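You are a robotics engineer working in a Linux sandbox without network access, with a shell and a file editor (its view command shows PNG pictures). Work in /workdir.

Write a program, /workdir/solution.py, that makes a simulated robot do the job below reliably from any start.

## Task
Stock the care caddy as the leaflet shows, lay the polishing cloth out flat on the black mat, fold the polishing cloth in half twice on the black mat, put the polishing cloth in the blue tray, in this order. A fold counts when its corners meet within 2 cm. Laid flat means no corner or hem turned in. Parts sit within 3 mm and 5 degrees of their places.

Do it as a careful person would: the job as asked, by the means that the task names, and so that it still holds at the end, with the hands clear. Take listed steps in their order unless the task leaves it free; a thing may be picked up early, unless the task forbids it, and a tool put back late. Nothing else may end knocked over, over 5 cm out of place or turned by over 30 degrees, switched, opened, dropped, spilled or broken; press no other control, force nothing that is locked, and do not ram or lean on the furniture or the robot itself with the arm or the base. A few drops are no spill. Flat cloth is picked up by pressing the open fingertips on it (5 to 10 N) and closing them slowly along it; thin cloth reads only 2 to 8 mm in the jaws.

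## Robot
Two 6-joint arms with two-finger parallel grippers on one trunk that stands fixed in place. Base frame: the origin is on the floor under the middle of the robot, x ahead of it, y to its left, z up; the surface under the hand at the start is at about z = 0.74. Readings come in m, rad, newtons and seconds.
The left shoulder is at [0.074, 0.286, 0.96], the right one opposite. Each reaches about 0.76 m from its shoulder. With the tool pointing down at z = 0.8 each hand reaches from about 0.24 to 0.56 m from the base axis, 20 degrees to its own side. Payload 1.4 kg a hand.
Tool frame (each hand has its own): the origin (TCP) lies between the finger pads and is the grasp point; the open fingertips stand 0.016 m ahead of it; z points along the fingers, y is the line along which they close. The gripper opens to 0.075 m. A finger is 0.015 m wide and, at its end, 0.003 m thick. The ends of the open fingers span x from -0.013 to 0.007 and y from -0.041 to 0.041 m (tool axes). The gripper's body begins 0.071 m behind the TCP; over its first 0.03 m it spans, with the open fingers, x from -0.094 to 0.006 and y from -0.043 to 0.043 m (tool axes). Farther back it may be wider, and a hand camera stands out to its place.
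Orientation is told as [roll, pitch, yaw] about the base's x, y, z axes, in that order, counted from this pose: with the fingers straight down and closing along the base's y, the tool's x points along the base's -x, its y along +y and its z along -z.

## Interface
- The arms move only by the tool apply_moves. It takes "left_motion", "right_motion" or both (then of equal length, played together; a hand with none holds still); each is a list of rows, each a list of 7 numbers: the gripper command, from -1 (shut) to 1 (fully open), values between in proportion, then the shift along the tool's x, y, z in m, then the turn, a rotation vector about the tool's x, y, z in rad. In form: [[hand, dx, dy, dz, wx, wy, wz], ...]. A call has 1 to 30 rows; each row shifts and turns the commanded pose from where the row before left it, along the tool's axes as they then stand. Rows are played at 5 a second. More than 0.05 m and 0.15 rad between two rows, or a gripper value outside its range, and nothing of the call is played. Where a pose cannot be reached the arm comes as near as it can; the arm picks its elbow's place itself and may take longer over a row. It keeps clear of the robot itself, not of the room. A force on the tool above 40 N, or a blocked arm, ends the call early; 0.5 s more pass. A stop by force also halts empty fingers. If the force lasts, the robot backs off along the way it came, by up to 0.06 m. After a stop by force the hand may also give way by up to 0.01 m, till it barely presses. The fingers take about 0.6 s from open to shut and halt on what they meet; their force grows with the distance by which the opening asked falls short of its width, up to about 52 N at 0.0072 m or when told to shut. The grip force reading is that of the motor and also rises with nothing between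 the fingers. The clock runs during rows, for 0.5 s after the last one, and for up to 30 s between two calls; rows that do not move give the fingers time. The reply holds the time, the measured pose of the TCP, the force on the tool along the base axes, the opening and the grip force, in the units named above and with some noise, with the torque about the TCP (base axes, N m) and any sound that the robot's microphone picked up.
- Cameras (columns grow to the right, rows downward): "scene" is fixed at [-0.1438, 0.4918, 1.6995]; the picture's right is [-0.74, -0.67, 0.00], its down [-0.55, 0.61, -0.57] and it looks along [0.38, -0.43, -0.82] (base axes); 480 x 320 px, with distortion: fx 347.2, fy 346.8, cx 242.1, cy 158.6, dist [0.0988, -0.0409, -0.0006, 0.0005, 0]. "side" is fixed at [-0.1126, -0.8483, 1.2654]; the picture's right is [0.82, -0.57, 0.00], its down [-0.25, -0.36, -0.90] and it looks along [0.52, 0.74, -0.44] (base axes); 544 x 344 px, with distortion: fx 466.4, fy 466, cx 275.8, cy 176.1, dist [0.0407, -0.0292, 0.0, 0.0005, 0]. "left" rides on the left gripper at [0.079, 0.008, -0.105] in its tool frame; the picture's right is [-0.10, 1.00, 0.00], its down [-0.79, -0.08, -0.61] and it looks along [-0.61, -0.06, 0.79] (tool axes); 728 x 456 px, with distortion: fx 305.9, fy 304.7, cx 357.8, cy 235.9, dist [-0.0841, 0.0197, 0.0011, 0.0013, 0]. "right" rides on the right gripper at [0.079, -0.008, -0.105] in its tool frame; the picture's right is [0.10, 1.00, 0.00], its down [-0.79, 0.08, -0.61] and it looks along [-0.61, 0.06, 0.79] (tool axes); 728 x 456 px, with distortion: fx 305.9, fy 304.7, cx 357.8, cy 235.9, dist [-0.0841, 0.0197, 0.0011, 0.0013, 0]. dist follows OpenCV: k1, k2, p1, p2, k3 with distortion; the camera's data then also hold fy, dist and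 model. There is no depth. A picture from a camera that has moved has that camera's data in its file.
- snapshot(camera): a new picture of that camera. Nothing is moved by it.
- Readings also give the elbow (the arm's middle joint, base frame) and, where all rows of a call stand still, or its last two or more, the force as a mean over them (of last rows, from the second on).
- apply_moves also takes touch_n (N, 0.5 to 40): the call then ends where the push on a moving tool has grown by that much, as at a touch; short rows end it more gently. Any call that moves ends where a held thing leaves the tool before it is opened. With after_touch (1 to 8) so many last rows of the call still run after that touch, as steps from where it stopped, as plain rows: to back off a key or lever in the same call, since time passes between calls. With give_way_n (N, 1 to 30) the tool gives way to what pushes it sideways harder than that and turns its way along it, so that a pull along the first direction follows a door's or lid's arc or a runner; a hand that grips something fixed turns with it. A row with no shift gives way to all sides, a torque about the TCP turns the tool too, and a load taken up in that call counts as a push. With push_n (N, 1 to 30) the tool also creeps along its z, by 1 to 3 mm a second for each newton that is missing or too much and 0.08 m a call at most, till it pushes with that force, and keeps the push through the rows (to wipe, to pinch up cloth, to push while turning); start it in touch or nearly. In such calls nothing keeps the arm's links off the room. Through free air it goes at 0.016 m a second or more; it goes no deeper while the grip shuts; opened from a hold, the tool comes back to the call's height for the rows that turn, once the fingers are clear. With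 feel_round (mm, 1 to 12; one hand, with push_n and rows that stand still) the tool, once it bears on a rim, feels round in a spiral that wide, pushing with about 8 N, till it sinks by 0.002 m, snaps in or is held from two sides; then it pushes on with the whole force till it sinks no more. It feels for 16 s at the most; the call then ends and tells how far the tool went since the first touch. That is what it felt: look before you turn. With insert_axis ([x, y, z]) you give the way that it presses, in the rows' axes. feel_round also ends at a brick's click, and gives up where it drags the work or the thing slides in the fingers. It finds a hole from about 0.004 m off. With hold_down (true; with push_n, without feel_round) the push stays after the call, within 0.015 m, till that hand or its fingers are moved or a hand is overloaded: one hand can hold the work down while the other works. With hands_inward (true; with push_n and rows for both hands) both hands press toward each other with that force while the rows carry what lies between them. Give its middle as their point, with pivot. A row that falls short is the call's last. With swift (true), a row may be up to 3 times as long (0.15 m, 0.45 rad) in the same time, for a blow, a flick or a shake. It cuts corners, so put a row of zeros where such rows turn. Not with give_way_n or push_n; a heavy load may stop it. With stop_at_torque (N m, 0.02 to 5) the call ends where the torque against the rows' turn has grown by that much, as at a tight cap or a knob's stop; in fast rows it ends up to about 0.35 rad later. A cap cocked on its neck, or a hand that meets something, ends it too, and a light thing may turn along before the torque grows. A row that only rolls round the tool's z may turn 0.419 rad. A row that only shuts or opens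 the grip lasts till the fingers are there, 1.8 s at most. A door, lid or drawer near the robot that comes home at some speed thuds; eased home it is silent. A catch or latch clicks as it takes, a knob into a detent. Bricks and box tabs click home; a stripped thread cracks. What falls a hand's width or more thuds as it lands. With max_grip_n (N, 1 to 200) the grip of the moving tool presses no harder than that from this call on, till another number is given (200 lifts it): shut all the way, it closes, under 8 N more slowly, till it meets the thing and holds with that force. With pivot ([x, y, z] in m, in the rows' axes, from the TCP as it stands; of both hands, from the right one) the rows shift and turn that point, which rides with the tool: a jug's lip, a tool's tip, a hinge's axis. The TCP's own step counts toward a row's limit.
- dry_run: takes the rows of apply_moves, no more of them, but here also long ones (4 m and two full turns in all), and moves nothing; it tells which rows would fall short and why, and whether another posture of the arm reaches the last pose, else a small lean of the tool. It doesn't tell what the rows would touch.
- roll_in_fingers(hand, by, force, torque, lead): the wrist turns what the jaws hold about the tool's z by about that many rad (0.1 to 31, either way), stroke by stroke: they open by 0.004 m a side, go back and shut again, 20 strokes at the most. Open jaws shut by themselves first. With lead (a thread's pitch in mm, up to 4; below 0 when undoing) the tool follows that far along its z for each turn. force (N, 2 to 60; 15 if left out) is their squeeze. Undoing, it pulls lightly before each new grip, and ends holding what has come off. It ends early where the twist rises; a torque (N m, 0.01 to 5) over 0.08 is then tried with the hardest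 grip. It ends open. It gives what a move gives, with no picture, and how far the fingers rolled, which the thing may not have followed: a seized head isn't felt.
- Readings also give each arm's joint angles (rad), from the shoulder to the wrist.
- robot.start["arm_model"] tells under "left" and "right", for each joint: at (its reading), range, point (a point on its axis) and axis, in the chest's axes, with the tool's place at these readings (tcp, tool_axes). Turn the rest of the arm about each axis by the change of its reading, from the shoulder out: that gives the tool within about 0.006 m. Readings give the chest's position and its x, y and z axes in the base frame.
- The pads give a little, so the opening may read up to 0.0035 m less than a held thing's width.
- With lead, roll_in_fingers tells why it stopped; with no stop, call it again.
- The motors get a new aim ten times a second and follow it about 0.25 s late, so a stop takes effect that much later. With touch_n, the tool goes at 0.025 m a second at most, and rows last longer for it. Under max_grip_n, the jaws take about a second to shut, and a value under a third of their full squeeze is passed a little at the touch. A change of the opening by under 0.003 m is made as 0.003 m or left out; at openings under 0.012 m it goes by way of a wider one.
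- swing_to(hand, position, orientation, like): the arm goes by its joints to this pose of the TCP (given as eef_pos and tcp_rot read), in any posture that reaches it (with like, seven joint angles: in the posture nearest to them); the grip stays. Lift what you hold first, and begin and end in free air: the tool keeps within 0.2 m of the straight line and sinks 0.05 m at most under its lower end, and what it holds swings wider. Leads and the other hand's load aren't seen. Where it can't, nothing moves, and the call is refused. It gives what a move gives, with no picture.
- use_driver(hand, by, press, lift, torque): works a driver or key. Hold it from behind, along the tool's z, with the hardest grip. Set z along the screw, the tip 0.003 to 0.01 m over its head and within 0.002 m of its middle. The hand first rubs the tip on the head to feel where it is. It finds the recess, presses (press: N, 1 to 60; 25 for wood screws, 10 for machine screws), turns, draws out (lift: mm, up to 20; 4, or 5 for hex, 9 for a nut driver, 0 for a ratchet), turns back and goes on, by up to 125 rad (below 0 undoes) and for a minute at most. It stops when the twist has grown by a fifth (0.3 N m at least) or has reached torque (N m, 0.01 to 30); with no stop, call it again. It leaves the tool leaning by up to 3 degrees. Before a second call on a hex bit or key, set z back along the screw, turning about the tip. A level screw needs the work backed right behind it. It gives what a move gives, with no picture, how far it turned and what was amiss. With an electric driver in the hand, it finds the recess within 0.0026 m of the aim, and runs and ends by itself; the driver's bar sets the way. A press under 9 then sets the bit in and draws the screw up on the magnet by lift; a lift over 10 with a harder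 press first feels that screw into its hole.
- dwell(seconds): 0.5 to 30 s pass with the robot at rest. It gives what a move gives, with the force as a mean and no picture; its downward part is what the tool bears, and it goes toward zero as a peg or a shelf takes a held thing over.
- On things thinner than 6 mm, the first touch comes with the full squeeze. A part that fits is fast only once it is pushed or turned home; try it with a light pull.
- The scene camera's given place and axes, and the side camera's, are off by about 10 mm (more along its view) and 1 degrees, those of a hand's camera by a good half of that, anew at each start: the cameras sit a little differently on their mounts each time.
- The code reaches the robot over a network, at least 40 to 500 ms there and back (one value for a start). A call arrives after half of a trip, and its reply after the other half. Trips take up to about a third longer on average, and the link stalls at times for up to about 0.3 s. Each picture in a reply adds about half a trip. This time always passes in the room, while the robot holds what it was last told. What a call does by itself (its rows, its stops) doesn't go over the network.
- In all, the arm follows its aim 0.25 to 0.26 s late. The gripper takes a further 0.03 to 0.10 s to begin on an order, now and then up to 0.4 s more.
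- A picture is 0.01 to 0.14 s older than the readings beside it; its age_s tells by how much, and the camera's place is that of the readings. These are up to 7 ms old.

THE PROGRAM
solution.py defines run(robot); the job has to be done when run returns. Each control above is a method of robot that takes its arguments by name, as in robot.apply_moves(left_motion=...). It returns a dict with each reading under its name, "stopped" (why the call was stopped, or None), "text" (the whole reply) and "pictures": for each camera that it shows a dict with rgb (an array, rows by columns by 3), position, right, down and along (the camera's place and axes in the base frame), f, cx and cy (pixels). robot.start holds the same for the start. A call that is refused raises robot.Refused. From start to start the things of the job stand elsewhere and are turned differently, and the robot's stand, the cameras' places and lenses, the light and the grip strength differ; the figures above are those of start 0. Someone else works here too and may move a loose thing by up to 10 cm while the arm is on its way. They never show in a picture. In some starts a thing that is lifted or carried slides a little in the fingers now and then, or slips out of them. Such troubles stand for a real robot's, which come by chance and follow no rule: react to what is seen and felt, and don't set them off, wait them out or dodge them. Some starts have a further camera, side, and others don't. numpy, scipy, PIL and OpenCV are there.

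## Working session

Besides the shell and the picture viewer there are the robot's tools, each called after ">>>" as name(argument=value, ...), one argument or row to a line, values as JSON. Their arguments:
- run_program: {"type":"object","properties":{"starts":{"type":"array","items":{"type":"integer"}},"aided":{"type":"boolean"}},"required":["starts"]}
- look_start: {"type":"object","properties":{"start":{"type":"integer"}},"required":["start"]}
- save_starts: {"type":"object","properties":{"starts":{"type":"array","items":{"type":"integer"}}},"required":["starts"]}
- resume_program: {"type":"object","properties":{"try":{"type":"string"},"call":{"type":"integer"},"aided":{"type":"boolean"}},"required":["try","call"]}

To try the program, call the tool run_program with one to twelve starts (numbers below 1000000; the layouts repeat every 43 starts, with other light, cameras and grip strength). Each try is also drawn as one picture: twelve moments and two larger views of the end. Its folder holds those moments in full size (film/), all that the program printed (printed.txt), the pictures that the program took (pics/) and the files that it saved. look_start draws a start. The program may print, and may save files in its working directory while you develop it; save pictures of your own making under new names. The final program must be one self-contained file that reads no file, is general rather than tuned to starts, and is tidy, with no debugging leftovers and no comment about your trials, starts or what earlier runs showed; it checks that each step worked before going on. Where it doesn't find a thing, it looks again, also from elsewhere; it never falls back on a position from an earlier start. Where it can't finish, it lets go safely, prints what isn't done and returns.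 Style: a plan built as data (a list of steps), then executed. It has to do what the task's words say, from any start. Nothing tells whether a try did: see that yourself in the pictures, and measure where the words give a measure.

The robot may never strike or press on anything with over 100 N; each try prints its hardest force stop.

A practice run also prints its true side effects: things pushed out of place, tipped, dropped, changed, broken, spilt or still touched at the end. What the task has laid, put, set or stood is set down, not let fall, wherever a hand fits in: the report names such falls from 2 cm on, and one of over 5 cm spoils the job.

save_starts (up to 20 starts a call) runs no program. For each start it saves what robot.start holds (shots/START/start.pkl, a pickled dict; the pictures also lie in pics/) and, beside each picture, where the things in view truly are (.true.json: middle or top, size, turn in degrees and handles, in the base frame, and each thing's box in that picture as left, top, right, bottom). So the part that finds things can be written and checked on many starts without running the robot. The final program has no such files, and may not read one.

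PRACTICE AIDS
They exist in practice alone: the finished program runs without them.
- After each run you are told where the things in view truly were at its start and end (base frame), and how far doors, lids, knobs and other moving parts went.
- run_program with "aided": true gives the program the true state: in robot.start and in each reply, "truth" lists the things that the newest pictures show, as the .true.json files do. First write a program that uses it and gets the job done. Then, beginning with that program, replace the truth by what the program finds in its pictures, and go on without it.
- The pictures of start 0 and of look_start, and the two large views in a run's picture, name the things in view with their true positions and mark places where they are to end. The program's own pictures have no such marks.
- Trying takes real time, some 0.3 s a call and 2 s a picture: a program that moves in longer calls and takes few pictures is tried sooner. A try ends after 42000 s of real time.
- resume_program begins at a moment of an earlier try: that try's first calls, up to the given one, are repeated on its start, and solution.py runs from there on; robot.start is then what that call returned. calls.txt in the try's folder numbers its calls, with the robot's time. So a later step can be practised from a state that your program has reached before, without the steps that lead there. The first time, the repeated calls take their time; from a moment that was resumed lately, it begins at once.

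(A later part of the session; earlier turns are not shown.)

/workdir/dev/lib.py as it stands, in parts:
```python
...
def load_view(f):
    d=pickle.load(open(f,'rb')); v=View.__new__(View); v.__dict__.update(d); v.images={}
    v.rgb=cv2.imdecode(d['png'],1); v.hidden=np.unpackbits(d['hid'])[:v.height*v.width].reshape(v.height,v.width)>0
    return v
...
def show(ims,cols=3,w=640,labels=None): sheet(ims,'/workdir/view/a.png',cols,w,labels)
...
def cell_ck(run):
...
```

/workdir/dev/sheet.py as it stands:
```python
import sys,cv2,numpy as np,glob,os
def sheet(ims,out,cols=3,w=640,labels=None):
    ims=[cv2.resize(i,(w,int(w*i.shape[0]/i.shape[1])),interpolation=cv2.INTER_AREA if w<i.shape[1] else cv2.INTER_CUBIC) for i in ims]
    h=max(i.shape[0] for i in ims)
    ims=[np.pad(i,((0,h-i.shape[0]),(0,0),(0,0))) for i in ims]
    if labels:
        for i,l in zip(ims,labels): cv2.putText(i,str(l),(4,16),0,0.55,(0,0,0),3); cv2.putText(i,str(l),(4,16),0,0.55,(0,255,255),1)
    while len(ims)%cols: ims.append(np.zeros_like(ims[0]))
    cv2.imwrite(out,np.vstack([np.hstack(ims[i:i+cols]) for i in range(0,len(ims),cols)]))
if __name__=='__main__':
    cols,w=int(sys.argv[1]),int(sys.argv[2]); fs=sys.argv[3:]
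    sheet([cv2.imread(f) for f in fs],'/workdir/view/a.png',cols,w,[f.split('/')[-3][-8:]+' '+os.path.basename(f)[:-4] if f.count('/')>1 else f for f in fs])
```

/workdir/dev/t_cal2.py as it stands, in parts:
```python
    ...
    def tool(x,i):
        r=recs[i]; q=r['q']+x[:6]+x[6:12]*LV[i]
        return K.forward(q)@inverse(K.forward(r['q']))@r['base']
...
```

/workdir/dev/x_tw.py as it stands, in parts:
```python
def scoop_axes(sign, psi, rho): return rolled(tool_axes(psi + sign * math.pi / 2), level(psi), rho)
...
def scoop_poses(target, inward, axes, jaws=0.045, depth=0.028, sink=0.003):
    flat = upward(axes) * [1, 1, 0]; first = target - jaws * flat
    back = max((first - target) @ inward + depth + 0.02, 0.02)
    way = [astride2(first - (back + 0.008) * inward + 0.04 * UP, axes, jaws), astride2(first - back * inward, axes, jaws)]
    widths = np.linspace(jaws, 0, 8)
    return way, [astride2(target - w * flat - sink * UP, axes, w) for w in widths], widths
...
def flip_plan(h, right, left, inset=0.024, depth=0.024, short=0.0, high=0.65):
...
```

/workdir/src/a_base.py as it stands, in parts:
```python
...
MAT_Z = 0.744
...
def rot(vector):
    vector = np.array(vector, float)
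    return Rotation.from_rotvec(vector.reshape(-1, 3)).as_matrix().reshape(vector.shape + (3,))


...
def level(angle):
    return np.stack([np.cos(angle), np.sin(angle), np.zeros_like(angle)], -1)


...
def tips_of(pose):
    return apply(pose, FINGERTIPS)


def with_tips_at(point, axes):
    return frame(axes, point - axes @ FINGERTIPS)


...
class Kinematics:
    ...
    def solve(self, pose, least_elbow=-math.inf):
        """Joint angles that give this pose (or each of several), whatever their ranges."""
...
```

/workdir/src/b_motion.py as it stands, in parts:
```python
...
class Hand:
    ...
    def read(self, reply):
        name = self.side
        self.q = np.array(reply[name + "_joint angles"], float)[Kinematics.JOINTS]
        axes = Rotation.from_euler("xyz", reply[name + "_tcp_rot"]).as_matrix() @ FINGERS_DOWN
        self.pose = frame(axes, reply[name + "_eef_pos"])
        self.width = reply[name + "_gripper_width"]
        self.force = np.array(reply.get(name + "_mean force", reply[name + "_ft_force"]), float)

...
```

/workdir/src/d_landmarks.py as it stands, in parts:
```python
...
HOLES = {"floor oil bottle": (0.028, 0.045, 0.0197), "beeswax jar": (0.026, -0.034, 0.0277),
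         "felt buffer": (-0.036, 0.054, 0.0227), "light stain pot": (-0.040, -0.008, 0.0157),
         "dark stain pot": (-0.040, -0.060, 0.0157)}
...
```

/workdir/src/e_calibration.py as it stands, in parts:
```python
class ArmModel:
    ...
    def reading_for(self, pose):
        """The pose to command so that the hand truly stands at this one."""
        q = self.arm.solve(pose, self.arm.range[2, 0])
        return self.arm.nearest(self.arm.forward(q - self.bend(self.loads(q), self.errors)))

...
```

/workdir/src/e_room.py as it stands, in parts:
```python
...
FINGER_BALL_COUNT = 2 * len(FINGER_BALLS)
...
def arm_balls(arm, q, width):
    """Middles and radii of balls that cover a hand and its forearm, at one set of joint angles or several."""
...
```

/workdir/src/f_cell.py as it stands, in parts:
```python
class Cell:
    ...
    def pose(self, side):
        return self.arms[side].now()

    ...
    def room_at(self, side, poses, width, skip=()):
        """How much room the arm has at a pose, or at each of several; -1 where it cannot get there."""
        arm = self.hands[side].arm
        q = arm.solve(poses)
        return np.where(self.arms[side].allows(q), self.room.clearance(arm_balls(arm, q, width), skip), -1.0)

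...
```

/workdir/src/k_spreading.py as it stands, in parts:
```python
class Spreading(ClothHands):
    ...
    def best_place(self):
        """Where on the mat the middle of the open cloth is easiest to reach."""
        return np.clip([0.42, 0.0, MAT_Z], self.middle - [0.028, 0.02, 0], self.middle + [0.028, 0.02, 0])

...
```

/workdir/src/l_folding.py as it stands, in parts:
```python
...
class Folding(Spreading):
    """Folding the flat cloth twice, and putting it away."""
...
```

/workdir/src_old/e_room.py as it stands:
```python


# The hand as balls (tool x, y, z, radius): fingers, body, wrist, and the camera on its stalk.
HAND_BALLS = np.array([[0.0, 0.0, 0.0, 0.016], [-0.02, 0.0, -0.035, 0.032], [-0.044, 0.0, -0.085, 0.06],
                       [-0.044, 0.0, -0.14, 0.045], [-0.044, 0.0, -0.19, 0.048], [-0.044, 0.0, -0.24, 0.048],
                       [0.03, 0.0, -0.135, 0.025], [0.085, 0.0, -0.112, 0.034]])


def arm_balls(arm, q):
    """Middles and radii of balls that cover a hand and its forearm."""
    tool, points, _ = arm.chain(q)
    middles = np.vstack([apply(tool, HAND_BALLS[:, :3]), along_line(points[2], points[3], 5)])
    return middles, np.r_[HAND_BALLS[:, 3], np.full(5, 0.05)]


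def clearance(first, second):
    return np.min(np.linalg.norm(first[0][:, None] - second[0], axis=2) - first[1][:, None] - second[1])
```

```bash
cd /workdir && cat src/b_motion.py; sed -n 112,171p src/a_base.py; cat src/e_calibration.py | sed -n 1,60p; tail -16 runs/173_start248/calls.txt | cut -c1-200
```

```text
class Trouble(Exception):
    """A step that cannot be finished."""


class Hindered(Trouble):
    """A move that the arms could not make."""


class Hand:
    """What one hand was last told, and what it last read."""

    FRICTION = np.array([0.0035, 0.010, 0.011, 0.007, 0.005, 0.006])

    def __init__(self, start, side):
        self.side = side
        self.sign = 1.0 if side == "left" else -1.0
        self.arm = Kinematics(start, side)
        self.read(start)
        self.goal = self.arm.first.copy()
        self.aim = self.arm.first.copy()
        self.lead = np.zeros(6)
        self.grip = 1.0

    def read(self, reply):
        name = self.side
        self.q = np.array(reply[name + "_joint angles"], float)[Kinematics.JOINTS]
        axes = Rotation.from_euler("xyz", reply[name + "_tcp_rot"]).as_matrix() @ FINGERS_DOWN
        self.pose = frame(axes, reply[name + "_eef_pos"])
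        self.width = reply[name + "_gripper_width"]
        self.force = np.array(reply.get(name + "_mean force", reply[name + "_ft_force"]), float)

    def allow_for(self, error):
        """Takes it that the hand stands this far off its goal, so that the next move makes up for it."""
        self.goal, self.aim = shifted(self.goal, error), shifted(self.aim, error)

    def commands(self, path):
        """For each (pose, grip): the pose to command, led by as much as the joints trail, and that lead."""
        q, lead, result = self.arm.solve(self.goal), self.lead, []
        for pose, _ in path:
            new = self.arm.solve(pose)
            lead = np.clip(lead + 12 * (new - q), -self.FRICTION, self.FRICTION)
            q = new
            result.append((self.arm.forward(q + lead) @ inverse(self.arm.forward(q)) @ pose, lead))
        return result


def grip_for(width):
    return float(np.clip(2 * width / OPEN_WIDTH - 1, -1, 1))


def gap(a, b):
    """Distance and angle between two poses."""
    return np.linalg.norm(a[:3, 3] - b[:3, 3]), np.linalg.norm(rotvec(a[:3, :3].T @ b[:3, :3]))


class Rig:
    """Turns poses in the robot's readings into rows, and keeps track of the commanded poses."""

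    def __init__(self, robot):
        self.robot = robot
        self.hands = {side: Hand(robot.start, side) for side in SIDES}
        self.reply = robot.start
        self.rows_played = self.legs_left = 0

    def take(self, reply):
        self.reply = reply
        for hand in self.hands.values():
            hand.read(reply)
        return reply

    def play(self, paths, **options):
        """Plays lists of (pose, grip), one row each. Returns why it stopped early, or None."""
        count = max(len(path) for path in paths.values())
        for first in range(0, count, 30):
            motions, parts = {}, {}
            for side, path in paths.items():
                hand = self.hands[side]
                part = [(hand.arm.nearest(pose), grip) for pose, grip in (path + path[-1:] * count)[first:min(first + 30, count)]]
                parts[side] = [(*row, *command) for row, command in zip(part, hand.commands(part))]
                rows, last = [], hand.aim
                for _, grip, aim, _ in parts[side]:
                    step = inverse(last) @ aim
                    six = np.r_[step[:3, 3], rotvec(step[:3, :3])]
                    six /= max(1.0, np.linalg.norm(six[:3]) / 0.049, np.linalg.norm(six[3:]) / 0.148)
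                    rows.append([float(v) for v in (grip, *six)])
                    last = last @ nudge(six)
                parts[side][-1] = (*parts[side][-1][:2], last, parts[side][-1][3])
                motions[side + "_motion"] = rows
            reply = self.take(self.robot.apply_moves(**motions, **options))
            why = reply["stopped"] or " ".join(reply[key] for key in reply if "out of reach" in key)
            row = re.search(r"row (\d+)", why)
            played = int(row[1]) - 1 if row else min(29, count - first - 1)
            astray = [self.follow(self.hands[side], part[min(played, len(part) - 1)], options) for side, part in parts.items()]
            if why or any(astray):
                self.rows_played = first + played
                return why or "a hand fell short of its path"
        return None

    def follow(self, hand, row, options):
        """Works out where a call that ended in this row left the commanded pose; true if the hand is far off it."""
        hand.goal, hand.grip, hand.aim, hand.lead = row
        distance, angle = gap(hand.goal, hand.pose)
        astray = angle > 0.1 or (distance > 0.03 + max(hand.force[2], 0.0) / 500 and "push_n" not in options)
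        if astray or self.reply["stopped"] or any(key.startswith(hand.side) and "out of reach" in key for key in self.reply):
            hand.goal, hand.aim, hand.lead = hand.pose.copy(), hand.pose.copy(), np.zeros(6)
        elif "push_n" in options:
            along = hand.goal[:3, 2]
            off = along * (along @ (hand.pose[:3, 3] - hand.goal[:3, 3]))
            hand.goal, hand.aim = shifted(hand.goal, off), shifted(hand.aim, off + 0.002 * along)
        return astray

    def route(self, goals, grips=None, speed=0.2, by_joints=False):
        """Rows that take the hands together through their lists of poses, and the leg that each row is on."""
        paths, legs = {side: [] for side in goals}, []
        last = {side: self.hands[side].goal for side in goals}
        for leg in range(max(len(goal) for goal in goals.values())):
            ends = {side: goal[min(leg, len(goal) - 1)] for side, goal in goals.items()}
            curves = {side: self.curve(self.hands[side], last[side], end, by_joints) for side, end in ends.items()}
            rows = 1
            for curve in curves.values():
                poses = [curve(s) for s in np.linspace(0, 1, 7)]
                distance, angle = 6 * np.max([gap(a, b) for a, b in zip(poses, poses[1:])], axis=0)
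                rows = max(rows, math.ceil(distance / min(0.035, speed / 5) - 1e-6), math.ceil(angle / 0.11))
            for side, curve in curves.items():
                grip = (grips or {}).get(side, self.hands[side].grip)
                paths[side] += [(curve((i + 1) / rows), grip) for i in range(rows)]
            legs += [leg] * rows
            last = ends
        return paths, legs

    @staticmethod
    def curve(hand, a, b, by_joints):
        """The way from pose a to b: straight where the arm can do that, else by its joints."""
        qa, qb = hand.arm.solve(a), hand.arm.solve(b)
        if by_joints or not hand.arm.allows(hand.arm.solve(blend(a, b, 0.5))):
            return lambda s: hand.arm.forward(qa + s * (qb - qa))
        return lambda s: blend(a, b, s)

    def go(self, goals, grips=None, speed=0.2, rest=0, by_joints=False, persist=False, **options):
        """Moves through the poses; with persist, on to the end even if something slips from a hand."""
        goals = {side: goal if isinstance(goal, list) else [goal] for side, goal in goals.items()}
        paths, legs = self.route(goals, grips, speed, by_joints)
        stopped = self.play({side: path + path[-1:] * rest for side, path in paths.items()}, **options)
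        leg = legs[min(self.rows_played, len(legs) - 1)]
        self.legs_left = legs[-1] - leg if stopped else 0
        if persist and stopped and "left the tool" in stopped:
            return self.go({side: goal[min(leg, len(goal) - 1):] for side, goal in goals.items()},
                           grips, speed, rest, by_joints, persist, **options)
        if not stopped and not options:
            for side in goals:
                hand = self.hands[side]
                if hand.pose[2, 3] > MAT_Z + 0.1:
                    turn = rot(0.2 * rotvec(hand.pose[:3, :3] @ hand.goal[:3, :3].T))
                    hand.aim = frame(turn @ hand.aim[:3, :3], hand.aim[:3, 3] + 0.3 * (hand.pose[:3, 3] - hand.goal[:3, 3]))
        return stopped

    def trim(self, sides, within=0.0015, tries=3):
        """Works the hands onto their goals against the joints' friction."""
        for _ in range(tries):
            paths = {}
            for side in sides:
                hand = self.hands[side]
                error = hand.pose[:3, 3] - hand.goal[:3, 3]
                if np.linalg.norm(error) > within and hand.force[2] < 5:
                    paths[side] = [(hand.goal, hand.grip)]
                    hand.allow_for(error)
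            if not paths or self.play(paths):
                return

    def foresee(self, paths):
        """Whether the robot finds every (pose, grip) of these lists in reach, once it has got to the first."""
        motions, count = {}, max(len(path) for path in paths.values())
        for side, path in paths.items():
            path = (path + path[-1:] * count)[:count]
            steps = [inverse(a) @ b for a, (b, _) in zip([self.hands[side].aim] + [pose for pose, _ in path], path)]
            motions[side + "_motion"] = [[float(v) for v in (grip, *step[:3, 3], *rotvec(step[:3, :3]))]
                                         for step, (_, grip) in zip(steps, path)]
        try:
            text = self.robot.dry_run(**motions)["text"]
        except self.robot.Refused:
            return False
        return all(rows.strip() == "1" for rows in re.findall(r"fall short: row ([\d, ]+)", text))

    def picture(self, camera):
        return self.robot.snapshot(camera=camera)["pictures"][camera]
    return frame(a[:3, :3] @ turn, a[:3, 3] + np.multiply.outer(share, b[:3, 3] - a[:3, 3]))


class Kinematics:
    """One arm's joints (yaw, three pitches, yaw, roll), from the robot's own description of it."""

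    JOINTS = [0, 1, 3, 4, 5, 6]

    def __init__(self, start, side):
        model = start["arm_model"][side]
        chest = np.array(start["chest position"], float)
        self.range = np.array(model["range"])[self.JOINTS]
        self.range[2, 0] = 0.5
        self.points = np.array(model["point"])[self.JOINTS] + chest
        self.axes = np.array([unit(a) for a in np.array(model["axis"])[self.JOINTS]])
        self.tool = frame(Rotation.from_matrix(np.array(model["tool_axes"]).T).as_matrix(), model["tcp"] + chest)
        self.first = self.tool
        self.tool, self.points, self.axes = self.chain(-np.array(model["at"])[self.JOINTS])
        self.base = self.points[0]
        self.wrist = apply(inverse(self.tool), [self.points[3, 0], self.base[1], self.points[4, 2]])

    def chain(self, q):
        """Tool pose, and each joint's point and axis, at joint angles q."""
        turns = rot(self.axes * np.asarray(q)[..., None])
        turn, shift, points, axes = np.broadcast_to(np.eye(3), turns[..., 0, :, :].shape), 0.0, [], []
        for i in range(6):
            points.append(turn @ self.points[i] + shift)
            axes.append(turn @ self.axes[i])
            turn = turn @ turns[..., i, :, :]
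            shift = points[i] - turn @ self.points[i]
        return frame(turn, shift) @ self.tool, np.stack(points, -2), np.stack(axes, -2)

    def forward(self, q):
        return self.chain(q)[0]

    def solve(self, pose, least_elbow=-math.inf):
        """Joint angles that give this pose (or each of several), whatever their ranges."""
        shoulder, elbow, pitch, turn = (self.points[1:5] - self.base)[:, [0, 2]]
        wrist = apply(pose, self.wrist) - self.base
        yaw, sign = heading(wrist), self.axes[4, 0]
        rest = rot(np.multiply.outer(-yaw, UP)) @ pose[..., :3, :3] @ self.tool[:3, :3].T
        tilt = np.arctan2(sign * rest[..., 0, 1], sign * rest[..., 2, 1])
        roll = np.arctan2(sign * rest[..., 1, 0], -sign * rest[..., 1, 2])
        upper, fore, link = elbow[1] - shoulder[1], np.linalg.norm(pitch - elbow), turn[1] - pitch[1]
        out = np.hypot(wrist[..., 0], wrist[..., 1]) - shoulder[0] - link * np.sin(tilt)
        up = wrist[..., 2] - shoulder[1] - link * np.cos(tilt)
        fold = np.arccos(np.clip((out ** 2 + up ** 2 - upper ** 2 - fore ** 2) / (2 * upper * fore), -1, 1))
        fold = np.maximum(fold, least_elbow + math.atan2(*(pitch - elbow)))
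        first = np.arctan2(out, up) - np.arctan2(fore * np.sin(fold), upper + fore * np.cos(fold))
        second = fold - math.atan2(*(pitch - elbow))
        return np.stack([yaw * self.axes[0, 2], first, second, wrap(tilt - first - second),
                         np.arccos(np.clip(rest[..., 1, 1], -1, 1)), roll], -1)

    def allows(self, q, margin=0.0):
        return np.all((q > self.range[:, 0] + margin) & (q < self.range[:, 1] - margin), axis=-1)

    def nearest(self, pose):
        """The pose itself, or the one at which the joints come to their ends."""
        low, high = self.range.T + [[0.012], [-0.012]]
        return pose if self.allows(self.solve(pose), 0.012) else self.forward(np.clip(self.solve(pose, low[2]), low, high))


class ArmModel:
    """Where a hand and its camera truly are: joint offsets, sag and the camera's seat, learnt from pictures."""

    SPREAD = np.array([0.02, 0.04, 0.05, 0.05, 0.04, 0.05, 0.0015, 0.0015, 0.002] + [0.0005] * 3 + [0.01] * 3)
    USUAL_SAG = np.array([0.001, 0.0015, 0.004])
    PLAY = np.array([0.0015] * 3 + [0.004] * 3)

    def __init__(self, hand, first_view):
        self.hand, self.arm = hand, hand.arm
        self.told_mount = inverse(self.arm.first) @ first_view.told
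        self.finger_mount = find_mount([first_view], self.told_mount)
        self.errors = np.zeros(len(self.SPREAD))

    def loads(self, q):
        """Weight's torque on the shoulder, the elbow and the wrist."""
        tool, points, axes = self.arm.chain(q)
        masses = [(1.2, (points[1] + points[2]) / 2), (1.0, (points[2] + points[3]) / 2),
                  (0.4, points[4]), (0.9, (points[5] + tool[:3, 3]) / 2)]
        return np.array([sum(axes[j] @ np.cross(at - points[j], [0, 0, -9.81 * mass]) for mass, at in masses[j - 1:])
                         for j in (1, 2, 3)])

    def bend(self, loads, errors):
        return errors[:6] + np.r_[0, (self.USUAL_SAG + errors[6:9]) * loads, 0, 0]

    def mount(self, errors=None):
        tips = frame(np.eye(3), FINGER_TIP[0])
        return tips @ nudge((self.errors if errors is None else errors)[9:]) @ inverse(tips) @ self.finger_mount

    def true_pose(self, read, q):
        return self.arm.forward(q + self.bend(self.loads(q), self.errors)) @ inverse(self.arm.forward(q)) @ read

    def now(self):
        return self.true_pose(self.hand.pose, self.hand.q)

    def reading_for(self, pose):
        """The pose to command so that the hand truly stands at this one."""
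        q = self.arm.solve(pose, self.arm.range[2, 0])
        return self.arm.nearest(self.arm.forward(q - self.bend(self.loads(q), self.errors)))

    def allows(self, q):
        return self.arm.allows(q - self.errors[:6], 0.06)

    def settle(self, view):
        """Gives a picture of this hand's camera its best known pose."""
        view.tool = self.true_pose(view.read, view.q)
        view.mount = self.mount()
        view.pose = view.tool @ view.mount

    def adopt(self, view):
        view.side, view.q, view.opening = self.hand.side, self.hand.q.copy(), self.hand.width
        view.read = view.told @ inverse(self.told_mount)
        view.hidden = gripper_mask(view, self.finger_mount, view.opening)
        self.settle(view)
        return view


class Calibration:
    """Both arms' errors and the landmarks' places, fitted to all sightings so far."""
137 193.7 s snapshot
138 198.4 s apply_moves
139 199.6 s apply_moves
140 199.7 s snapshot
141 201.5 s apply_moves
142 203.7 s apply_moves
143 204.5 s apply_moves
144 204.6 s snapshot
145 210.5 s apply_moves
146 210.5 s snapshot
147 217.9 s apply_moves
148 219.4 s apply_moves
149 220.9 s apply_moves
150 224.9 s apply_moves
151 225.0 s snapshot
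152 225.2 s snapshot
```

```bash
cd /workdir && ls runs/173_start248/film runs/173_start248/views; cat dev/lib.py | cut -c1-220; cat src/e_room.py
```

```text
runs/173_start248/film:
00_0s.png
01_17s.png
02_29s.png
03_53s.png
04_69s.png
05_92s.png
06_104s.png
07_130s.png
08_146s.png
09_171s.png
10_198s.png
11_225s.png

runs/173_start248/views:
113_left.pkl
114_right.pkl
117_left.pkl
118_right.pkl
126_left.pkl
128_left.pkl
136_left.pkl
137_right.pkl
140_left.pkl
144_left.pkl
146_left.pkl
151_left.pkl
152_right.pkl
import sys,pickle,glob,json,os
_ns={}
for f in sorted(glob.glob('/workdir/src/*.py')): exec(compile(open(f).read(),f,'exec'),globals())
sys.path.insert(0,'/workdir/dev')
from sheet import sheet
np.set_printoptions(precision=4,suppress=True,linewidth=160)
def start(s): return pickle.load(open(f'/workdir/shots/{s}/start.pkl','rb'))
def truth(s):
    th={}
    for f in glob.glob(f'/workdir/shots/{s}/pics/*.true.json'):
        for t in json.load(open(f))['things']: th[t['name']]=t
    return th
STARTS=sorted(int(x) for x in os.listdir('/workdir/shots'))
def zoom(im,x0,y0,x1,y1,k=3,step=20,gain=1.0):
    c=cv2.resize(np.clip(im[y0:y1,x0:x1]*gain,0,255).astype(np.uint8),None,fx=k,fy=k,interpolation=cv2.INTER_CUBIC)
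    for x in range(-(-x0//step)*step,x1,step):
        X=int((x-x0+.5)*k); cv2.line(c,(X,0),(X,8),(0,0,255)); cv2.putText(c,str(x),(X-12,20),0,0.38,(0,0,255))
        for y in range(-(-y0//step)*step,y1,step): cv2.circle(c,(X,int((y-y0+.5)*k)),1,(0,0,255),-1)
    for y in range(-(-y0//step)*step,y1,step):
        Y=int((y-y0+.5)*k); cv2.putText(c,str(y),(0,Y+4),0,0.38,(0,0,255))
    return c
def load_view(f):
    d=pickle.load(open(f,'rb')); v=View.__new__(View); v.__dict__.update(d); v.images={}
    v.rgb=cv2.imdecode(d['png'],1); v.hidden=np.unpackbits(d['hid'])[:v.height*v.width].reshape(v.height,v.width)>0
    return v
def views(run,tag=None):
    vs=[load_view(f) for f in sorted(glob.glob(f'{run}/views/*.pkl'))]
    return [v for v in vs if tag is None or str(v.tag).startswith(tag)]
def marked(v):
    im=v.rgb[...,::-1].copy(); c=v.truth.get('polishing cloth')
    if c:
        for i,p in enumerate(v.project(np.array(c['own_corners']))):
            if np.isfinite(p).all() and abs(p).max()<3000: cv2.circle(im,tuple(np.round(p).astype(int)),7,[(0,0,255),(255,0,0),(255,0,255),(255,255,0)][i],2)
    return im
def ortho(vs,centre,half=0.27,z=MAT_Z+0.003,step=0.001):
    g=level_grid([*centre[:2],0],(half,half),step,z); acc=np.zeros(g.shape,np.float32); best=np.full(g.shape[:2],-9.0)
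    for v in vs:
        px=v.project(g); ok=sample((~v.hidden).astype(np.float32),px)>.99
        d=g-v.pose[:3,3]; sc=np.where(ok,-np.linalg.norm(d[...,:2],axis=2),-9); up=sc>best
        acc[up]=sample(v.rgb,px)[up]; best=np.maximum(best,sc)
    return acc[...,::-1].astype(np.uint8).copy(),g
def drawtop(vs,centre,half=0.27,z=MAT_Z+0.003,tips=True):
    im,g=ortho(vs,centre,half,z); P=lambda p:(int(round((p[1]-g[0,0,1])/.001)),int(round((p[0]-g[0,0,0])/.001)))
    f=Footprint(vs,centre,half,z)
    if tips:
        for t in f.tips(): cv2.line(im,P(t.point),P(t.point-0.015*t.inward),(0,0,255),2)
    for i,p in enumerate(vs[0].truth['polishing cloth']['own_corners']): cv2.circle(im,P(p),6,[(0,0,255),(255,0,0),(255,0,255),(255,255,0)][i],2)
    return im[::-1,::-1].copy()
def show(ims,cols=3,w=640,labels=None): sheet(ims,'/workdir/view/a.png',cols,w,labels)
class Still:
    Refused=RuntimeError
    def __init__(s,n): s.start=start(n)
def cell_at(n,mat=None):
    c=Cell(Still(n)); m=truth(n)['black mat']['top'] if mat is None else mat; c.mat=Mat([m[0],m[1],0]); return c
def virtual(c,side,pose,width,otherpose=None):
    v=View(c.rig.robot.start['pictures'][side]); v.pose=pose@c.arms[side].mount(); v.hidden=gripper_mask(v,c.arms[side].finger_mount,width)
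    if otherpose is not None: v.hide_balls(*c.balls(SIDES[1-SIDES.index(side)],otherpose,width))
    return v
def cell_ck(run):
    n=int(run.split('start')[-1]); st=pickle.load(open(f'/workdir/runs/{run}/ck/start.pkl','rb'))
    r=Still.__new__(Still); r.start=st; c=Cell(r)
    k=max(int(os.path.basename(f)[:-4]) for f in glob.glob(f'/workdir/runs/{run}/ck/[0-9]*.pkl')); d=pickle.load(open(f'/workdir/runs/{run}/ck/{k}.pkl','rb'))
    c.mat,c.tray,c.caddy=Mat(d['mat']),Tray(d['tray']),Caddy(d['caddy'])
    for s in SIDES: c.arms[s].errors=d['errors'][s]
    for n,(cls,x) in d['things'].items(): t=globals()[cls].__new__(globals()[cls]); t.__dict__.update(x); c.room.things[n]=t
    return c


# Balls (x, y, z, radius; tool axes) that cover a finger from its inner face outward, and the rest of the hand.
FINGER_BALLS = np.array([[x, y, z, radius] for xs, y, z, radius in [
    ((0.004, -0.002), 0.0, 0.013, 0.003), ((0.003, -0.005, -0.012), 0.001, 0.0, 0.004),
    ((0.002, -0.010, -0.022), 0.003, -0.013, 0.005), ((-0.001, -0.017, -0.033), 0.008, -0.03, 0.008),
    ((-0.004, -0.026, -0.046), 0.012, -0.052, 0.012)] for x in xs])
HAND_BALLS = np.array([[x, y, -0.083, 0.021] for x in (-0.012, -0.044, -0.076) for y in (-0.03, 0.0, 0.03)] + [
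    [-0.044, 0.0, -0.11, 0.042], [-0.044, 0.0, -0.166, 0.045], [-0.044, 0.0, -0.216, 0.05],
    [0.03, 0.0, -0.135, 0.022], [0.085, 0.0, -0.115, 0.026]])
FINGER_BALL_COUNT = 2 * len(FINGER_BALLS)
ARMS_MARGIN = 0.025
TRUNK_X, TRUNK_Z = 0.163, 0.86


def arm_balls(arm, q, width):
    """Middles and radii of balls that cover a hand and its forearm, at one set of joint angles or several."""
    fingers = [FINGER_BALLS * [1, sign, 1, 1] + [0, sign * width / 2, 0, 0] for sign in (-1, 1)]
    balls = np.vstack(fingers + [HAND_BALLS])
    tool, points, _ = arm.chain(q)
    elbow, wrist = points[..., 2:3, :], points[..., 3:4, :]
    forearm = elbow + np.linspace(0, 1, 5)[:, None] * (wrist - elbow)
    return np.concatenate([apply(tool, balls[:, :3]), forearm], -2), np.r_[balls[:, 3], 0.06, 0.042, 0.042, 0.042, 0.04]


def between(first, second):
    """The least room between the balls of two arms, for each of their postures."""
    distances = np.linalg.norm(first[0][..., :, None, :] - second[0][..., None, :, :], axis=-1)
    return np.min(distances - first[1][:, None] - second[1], axis=(-2, -1)) - ARMS_MARGIN


def beyond(offsets):
    """Distance from a solid, given how far a point lies outside each of its faces."""
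    return np.linalg.norm(np.maximum(offsets, 0), axis=-1) + np.minimum(offsets.max(axis=-1), 0)


class Block:
    def __init__(self, pose, half):
        self.pose, self.half = pose, np.array(half, float)

    def distance(self, points):
        return beyond(np.abs(apply(inverse(self.pose), points)) - self.half)

    def corners(self):
        return apply(self.pose, self.half * [[x, y, z] for x in (-1, 1) for y in (-1, 1) for z in (-1, 1)])


class Rim(Block):
    """The four walls of a tray."""

    def distance(self, points):
        inner = np.abs(apply(inverse(self.pose), points))[..., :2] - self.half[:2] + 0.008
        return np.maximum(super().distance(points), -inner.max(axis=-1))


class Post:
    """A cylinder that stands on this pose."""

    def __init__(self, pose, radius, height):
        self.pose, self.radius, self.height = pose, radius, height

    def distance(self, points):
        x, y, z = np.moveaxis(apply(inverse(self.pose), points), -1, 0)
        return beyond(np.stack([np.hypot(x, y) - self.radius, np.abs(z - self.height / 2) - self.height / 2], -1))

    def corners(self):
        return apply(self.pose, np.vstack([z * UP + self.radius * circle(10) for z in (0.0, self.height)]))


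class Room:
    """What the arms must keep clear of; slack is how far they may come into the margin round the robot's own body."""

    BODY = {"robot": Block(standing([TRUNK_X - 0.2, 0.0, TRUNK_Z - 0.2]), (0.208, 0.43, 0.208)),
            "left shoulder": Post(standing([0.06, 0.3, 0.72]), 0.06, 0.3), "right shoulder": Post(standing([0.06, -0.3, 0.72]), 0.06, 0.3)}

    def __init__(self):
        self.things, self.slack = dict(self.BODY), 0.0

    def distance(self, points, skip=()):
        return np.min([thing.distance(points) + self.slack * (name in self.BODY)
                       for name, thing in self.things.items() if name not in skip], axis=0)

    def clearance(self, balls, skip=()):
        middles, radii = balls
        height = middles[..., 2] - MAT_Z
        height[..., :FINGER_BALL_COUNT] += 0.025
        return np.min(np.minimum(height, self.distance(middles, skip)) - radii, axis=-1)
```

```bash
cd /workdir && cat > dev/t_q.py <<'E'
from lib import *
exec(open('dev/x_tw.py').read())
c=cell_ck('173_start248'); h=Folding(c)
print({n:(type(t).__name__, t.pose[:3,3].round(3)) for n,t in c.room.things.items()})
print(c.hands['left'].arm.range.T)
plan,way,along,name=flip_plan(h,np.array([.366,-.144,.744]),np.array([.349,.149,.744])); print(name)
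A=c.hands['left'].arm
for p in plan[0]+[plan[1][0],plan[1][-1]]+way:
    q=A.solve(p); b,r=arm_balls(A,q,0.045)
    hz=b[:,2]-MAT_Z-r; 
    print(tips_of(p).round(3),q.round(2),'room',c.room_at('left',p,0.045).round(3),'lowest',np.argmin(hz),hz.min().round(3),'hand',hz[FINGER_BALL_COUNT:].min().round(3), 'read', tips_of(c.arms['left'].reading_for(p)).round(3))
v=load_view('runs/173_start248/views/140_left.pkl'); print(v.q, tips_of(v.tool), v.tool[:3,:3], plan[0][1][:3,:3])
ims=[v.rgb[...,::-1].copy(), cv2.imread('runs/173_start248/film/10_198s.png')]
show(ims,2,700)
E
./py dev/t_q.py
```

```text
{'robot': ('Block', array([-0.037,  0.   ,  0.66 ])), 'left shoulder': ('Post', array([0.06, 0.3 , 0.72])), 'right shoulder': ('Post', array([ 0.06, -0.3 ,  0.72])), 'leaflet': ('Block', array([ 0.66 , -0.162,  0.859])), 'left bench': ('Block', array([0.5  , 0.811, 0.72 ])), 'right bench': ('Block', array([ 0.5  , -0.769,  0.72 ])), 'blue tray': ('Rim', array([0.343, 0.39 , 0.75 ])), 'caddy': ('Block', array([ 0.42 , -0.309,  0.753])), 'floor oil bottle': ('Post', array([ 0.376, -0.426,  0.74 ])), 'beeswax jar': ('Post', array([ 0.276, -0.441,  0.74 ])), 'felt buffer': ('Post', array([ 0.195, -0.436,  0.74 ])), 'light stain pot': ('Post', array([ 0.315, -0.267,  0.74 ])), 'dark stain pot': ('Post', array([ 0.219, -0.336,  0.74 ]))}
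[[-2.5831 -1.5359  0.5    -1.5359  0.0349 -2.0595]
 [ 3.0194  2.0595  3.0543  1.5359  3.1067  2.0595]]
(60, 58, [37, 57, 77, 80, 80, 74, 69, 66, 63, 63])
[0.329 0.133 0.806] [ 0.06  0.4   2.79 -0.81  0.82  0.95] room 0.002 lowest 14 0.041 hand 0.068 read [0.319 0.14  0.793]
[0.337 0.133 0.766] [ 0.05  0.66  2.73 -1.01  0.82  0.95] room 0.009 lowest 14 0.001 hand 0.028 read [0.326 0.14  0.754]
[0.369 0.135 0.763] [ 0.04  0.69  2.6  -0.89  0.81  0.93] room 0.019 lowest 14 -0.002 hand 0.025 read [0.358 0.142 0.75 ]
[0.375 0.125 0.744] [ 0.08  0.79  2.55 -0.98  0.84  0.97] room 0.004 lowest 14 -0.021 hand 0.006 read [0.365 0.133 0.731]
[0.375 0.119 0.783] [ 0.4   0.3   2.38 -0.06  1.52  0.84] room 0.051 lowest 14 0.029 hand 0.096 read [0.362 0.134 0.771]
[0.376 0.098 0.807] [0.62 0.36 2.06 0.4  1.88 0.92] room 0.057 lowest 14 0.06 hand 0.121 read [0.366 0.117 0.799]
[0.378 0.065 0.825] [0.81 0.64 1.57 0.92 2.16 1.07] room 0.061 lowest 0 0.074 hand 0.124 read [0.372 0.086 0.822]
[0.38  0.025 0.835] [0.88 0.81 1.25 1.16 2.19 1.16] room 0.065 lowest 0 0.082 hand 0.13 read [0.377 0.046 0.833]
[ 0.383 -0.017  0.835] [0.93 1.   0.91 1.36 2.18 1.22] room 0.068 lowest 0 0.082 hand 0.13 read [0.381 0.003 0.833]
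[ 0.385 -0.057  0.825] [0.96 1.09 0.74 1.36 2.12 1.24] room 0.068 lowest 0 0.075 hand 0.126 read [ 0.384 -0.036  0.823]
[ 0.387 -0.09   0.807] [0.97 1.15 0.67 1.29 2.07 1.26] room 0.067 lowest 0 0.059 hand 0.113 read [ 0.387 -0.068  0.803]
[ 0.388 -0.107  0.79 ] [0.98 1.2  0.66 1.22 2.05 1.27] room 0.066 lowest 0 0.043 hand 0.098 read [ 0.388 -0.085  0.785]
[ 0.388 -0.116  0.773] [0.98 1.18 0.76 1.1  2.02 1.27] room 0.052 lowest 0 0.027 hand 0.083 read [ 0.389 -0.094  0.767]
[ 0.389 -0.119  0.756] [0.98 1.21 0.75 1.07 2.02 1.28] room 0.035 lowest 0 0.01 hand 0.066 read [ 0.389 -0.096  0.75 ]
[ 0.028  0.658  2.758 -0.878  0.728  1.114] [0.3141 0.1229 0.7807] [[-0.8213 -0.4291  0.376 ]
 [-0.5292  0.327  -0.7829]
 [ 0.213  -0.842  -0.4957]] [[-0.8356 -0.2911  0.4659]
 [-0.5493  0.4428 -0.7086]
 [-0.     -0.848  -0.5299]]
```

View /workdir/view/a.png

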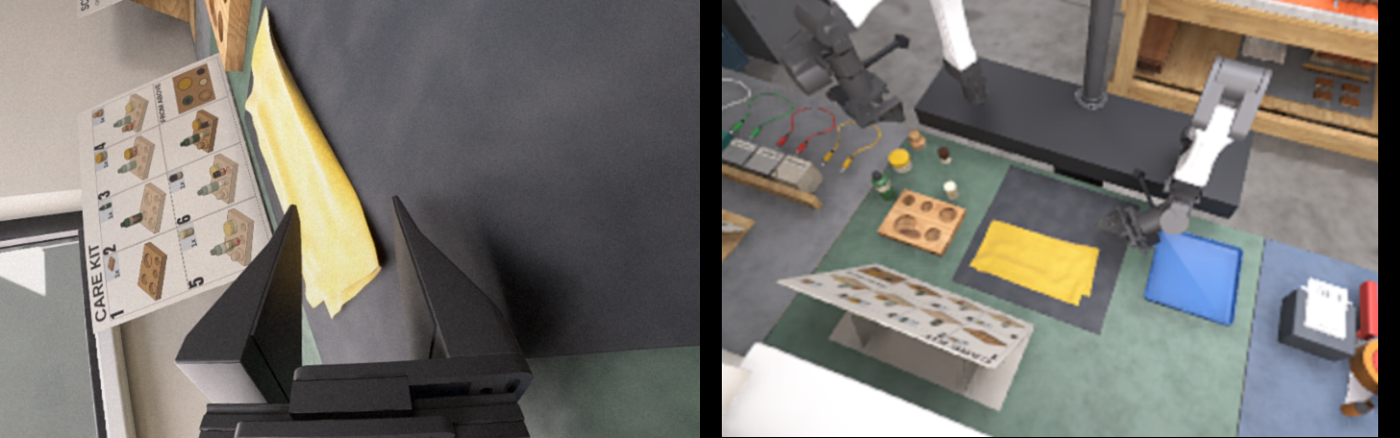

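```bash
cd /workdir && grep -E "STATE|HEM" runs/168_start248/log.txt | cut -c1-230 | head -20; cat > dev/t_q.py <<'E'
from lib import *
exec(open('dev/x_tw.py').read())
for r in '164_start254 151_start17 151_start7 151_start22 151_start2 151_start20 151_start18 151_start11 164_start240 151_start1 151_start15 151_start13 168_start248'.split():
    c=cell_ck(r); h=Folding(c); m=c.mat.place
    for n in HOLES: c.room.things.pop(n,None)
    o=f'{r:13s} {m[:2].round(2)} leaf {c.room.things["leaflet"].pose[:2,3].round(2)}'
    for xf in (0.33,0.37):
      xf=max(xf,m[0]-0.16)
      for y0 in (h.best_place()[1], min(m[1]+0.035,0.1)):
        o+=f' || x {xf:.2f} y {y0:.2f}'
        for side,sg in (('left',1),):
            for psi in (60,80):
                ax=scoop_axes(1,-math.radians(psi),math.radians(55)); t=np.array([xf+0.02,y0+0.12,MAT_Z]); pl=scoop_poses(t,level(0),ax,depth=0.02)
                r0=c.room_at('left',np.array(pl[0]),0.045).min()
                ts=np.arange(1.9,-0.1,-0.05); g=np.array([xf+0.02,y0-0.12,MAT_Z+0.015])
                ok=np.all([c.room_at('left',with_tips_at(g+[0,dy,0],rot(np.outer(ts,level(0)))@ax),0.02)>0.003 for dy in (0,-0.035)],axis=0)
                o+=f' {psi}: {r0*1000:.0f},{math.degrees(ts[np.argmax(ok)]) if ok.any() else -1:.0f}'
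    print(o)
E
./py dev/t_q.py
```

```text
[19 t22.7 r58] STATE S0 open 0.22 area 0.0190 
[37 t52.5 r254] STATE S1 open 0.43 area 0.0340 
[57 t95.8 r634] STATE S2 open 0.66 area 0.0542 
[82 t133.7 r879] STATE S3 open 0.87 area 0.0722 sides [241,262,283,290] fill 0.912 dent 11 yaw -0 off [12,-5] miss [5,-13,3,11] blunt [3,-1,2,3] true [7,1,4,-6] z [1,0,1,8]
[111 t162.1 r993] STATE S4 open 0.99 area 0.0798 sides [282,283,281,282] fill 0.968 dent 7 yaw -1 off [-2,-1] miss [3,0,1,4] blunt [5,2,2,3] true [0,9,0,-13] z [1,6,3,10]
[126 t179.7 r1137] HEM l W 38 F 10.3 w 2.4 in [13,17] tails [-141,111] slid [3,-1] tilt -1
[126 t179.7 r1137] HEM r W 38 F 8.7 w 2.2 in [20,16] tails [-129,121] slid [1,0] tilt 1
[134 t193.7 r1239] STATE F5 open 0.51 area 0.0430 sides [146,293,146,291] fill 0.967 dent 2 yaw 0 box [150,297] mat 1 MEET {21:9,30:12} z [1,1,9,8] xy [[49,159],[68,-127],[67,-132],[56,151]]
[167 t236.8 r1399] STATE G6 open 0.5 area 0.0418 sides [141,289,143,293] fill 0.949 dent 4 yaw 0 box [150,294] mat 1 MEET {21:7,30:11} z [1,1,7,7] xy [[53,156],[70,-124],[70,-129],[59,148]]
[244 t350.4 r2181] STATE G7 open 0.26 area 0.0210 sides [141,160,145,135] fill 0.914 dent 5 yaw -0 box [145,158] mat 1 at [[-4,-10,2],[-2,-8,4],[2,-6,10],[4,25,1]] MAX 36 xy 36
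[267 t404.7 r2528] STATE S8 open 0.42 area 0.0328 
[298 t442.4 r2785] STATE S9 open 0.38 area 0.0299 
[332 t485.4 r3045] STATE S10 open 0.87 area 0.0727 sides [244,250,295,288] fill 0.886 dent 12 yaw 1 off [22,-11] miss [9,-12,5,14] blunt [12,1,4,5] true [22,-5,4,-2] z [1,4,6,1]
[363 t514.3 r3153] STATE S11 open 0.97 area 0.0782 sides [279,279,276,281] fill 0.956 dent 4 yaw 0 off [-2,-1] miss [9,-1,-1,1] blunt [12,0,5,4] true [19,7,-4,-14] z [1,6,4,1]
[379 t528.1 r3233] HEM l W 38 F 9.5 w 2.2 in [17,14] tails [-143,106] slid [4,-1] tilt -0
[379 t528.1 r3233] HEM r W 38 F 9.8 w 2.2 in [17,14] tails [-120,121] slid [1,1] tilt 2
[387 t542.6 r3321] STATE F12 open 0.51 area 0.0428 sides [146,288,147,294] fill 0.983 dent 2 yaw 1 box [148,293] mat 1 MEET {21:19,30:6} z [1,5,9,4] xy [[51,156],[57,-116],[69,-131],[54,151]]
[464 t663.2 r4126] STATE G13 open 0.26 area 0.0214 sides [160,151,142,136] fill 0.924 dent 4 yaw -2 box [156,148] mat 1 at [[-7,-14,1],[-3,15,6],[8,-6,15],[1,4,2]] MAX 30 xy 29
[485 t707.5 r4369] STATE S14 open 0.27 area 0.0212 
164_start254  [ 0.34 -0.12] leaf [ 0.67 -0.25] || x 0.33 y -0.10 60: -8,34 80: 9,26 || x 0.33 y -0.09 60: -8,40 80: 6,32 || x 0.37 y -0.10 60: 13,32 80: 16,20 || x 0.37 y -0.09 60: 4,34 80: 6,23
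151_start17   [ 0.37 -0.07] leaf [ 0.69 -0.17] || x 0.33 y -0.05 60: -8,46 80: 9,37 || x 0.33 y -0.04 60: -8,49 80: 9,43 || x 0.37 y -0.05 60: 16,43 80: 19,32 || x 0.37 y -0.04 60: 12,46 80: 16,34
151_start7    [0.35 0.04] leaf [ 0.72 -0.19] || x 0.33 y 0.02 60: -9,60 80: 9,52 || x 0.33 y 0.07 60: -8,74 80: -2,66 || x 0.37 y 0.02 60: 19,57 80: 21,46 || x 0.37 y 0.07 60: 4,69 80: 4,57
151_start22   [0.36 0.08] leaf [ 0.69 -0.15] || x 0.33 y 0.06 60: -8,72 80: 5,63 || x 0.33 y 0.10 60: -8,80 80: -2,72 || x 0.37 y 0.06 60: 4,66 80: 4,57 || x 0.37 y 0.10 60: -2,77 80: -2,66
151_start2    [0.35 0.13] leaf [ 0.66 -0.12] || x 0.33 y 0.11 60: -8,83 80: 9,74 || x 0.33 y 0.10 60: -8,83 80: 9,72 || x 0.37 y 0.11 60: 21,80 80: 26,69 || x 0.37 y 0.10 60: 24,77 80: 26,66
151_start20   [ 0.4  -0.07] leaf [ 0.73 -0.2 ] || x 0.33 y -0.05 60: -8,49 80: 9,40 || x 0.33 y -0.03 60: -8,52 80: 8,43 || x 0.37 y -0.05 60: 14,43 80: 16,32 || x 0.37 y -0.03 60: 5,46 80: 7,34
151_start18   [ 0.41 -0.02] leaf [ 0.74 -0.2 ] || x 0.33 y -0.00 60: -8,57 80: -2,49 || x 0.33 y 0.01 60: -8,60 80: -3,52 || x 0.37 y -0.00 60: -2,54 80: -2,43 || x 0.37 y 0.01 60: -4,57 80: -2,46
151_start11   [0.41 0.08] leaf [ 0.72 -0.17] || x 0.33 y 0.06 60: -8,72 80: 9,63 || x 0.33 y 0.10 60: -8,80 80: 4,72 || x 0.37 y 0.06 60: 16,66 80: 17,57 || x 0.37 y 0.10 60: 4,77 80: 4,66
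164_start240  [ 0.46 -0.07] leaf [ 0.76 -0.28] || x 0.33 y -0.05 60: -8,46 80: 9,37 || x 0.33 y -0.04 60: -8,49 80: 9,40 || x 0.37 y -0.05 60: 16,40 80: 19,32 || x 0.37 y -0.04 60: 13,46 80: 16,34
151_start1    [ 0.46 -0.02] leaf [ 0.79 -0.21] || x 0.33 y -0.00 60: -8,57 80: 9,49 || x 0.33 y 0.01 60: -8,60 80: 4,52 || x 0.37 y -0.00 60: 7,52 80: 9,43 || x 0.37 y 0.01 60: 4,57 80: 4,46
151_start15   [0.45 0.02] leaf [ 0.78 -0.17] || x 0.33 y 0.00 60: -8,57 80: 9,49 || x 0.33 y 0.06 60: -8,72 80: 4,63 || x 0.37 y 0.00 60: 18,54 80: 24,43 || x 0.37 y 0.06 60: 4,66 80: 4,54
151_start13   [ 0.5  -0.02] leaf [ 0.83 -0.21] || x 0.34 y 0.00 60: 1,57 80: 1,46 || x 0.34 y 0.02 60: 0,60 80: -2,52 || x 0.37 y 0.00 60: -0,54 80: 3,43 || x 0.37 y 0.02 60: -2,57 80: -2,46
168_start248  [0.36 0.02] leaf [ 0.66 -0.16] || x 0.33 y 0.00 60: -8,57 80: 9,49 || x 0.33 y 0.06 60: -8,72 80: 9,63 || x 0.37 y 0.00 60: 26,54 80: 26,43 || x 0.37 y 0.06 60: 8,66 80: 12,54
```

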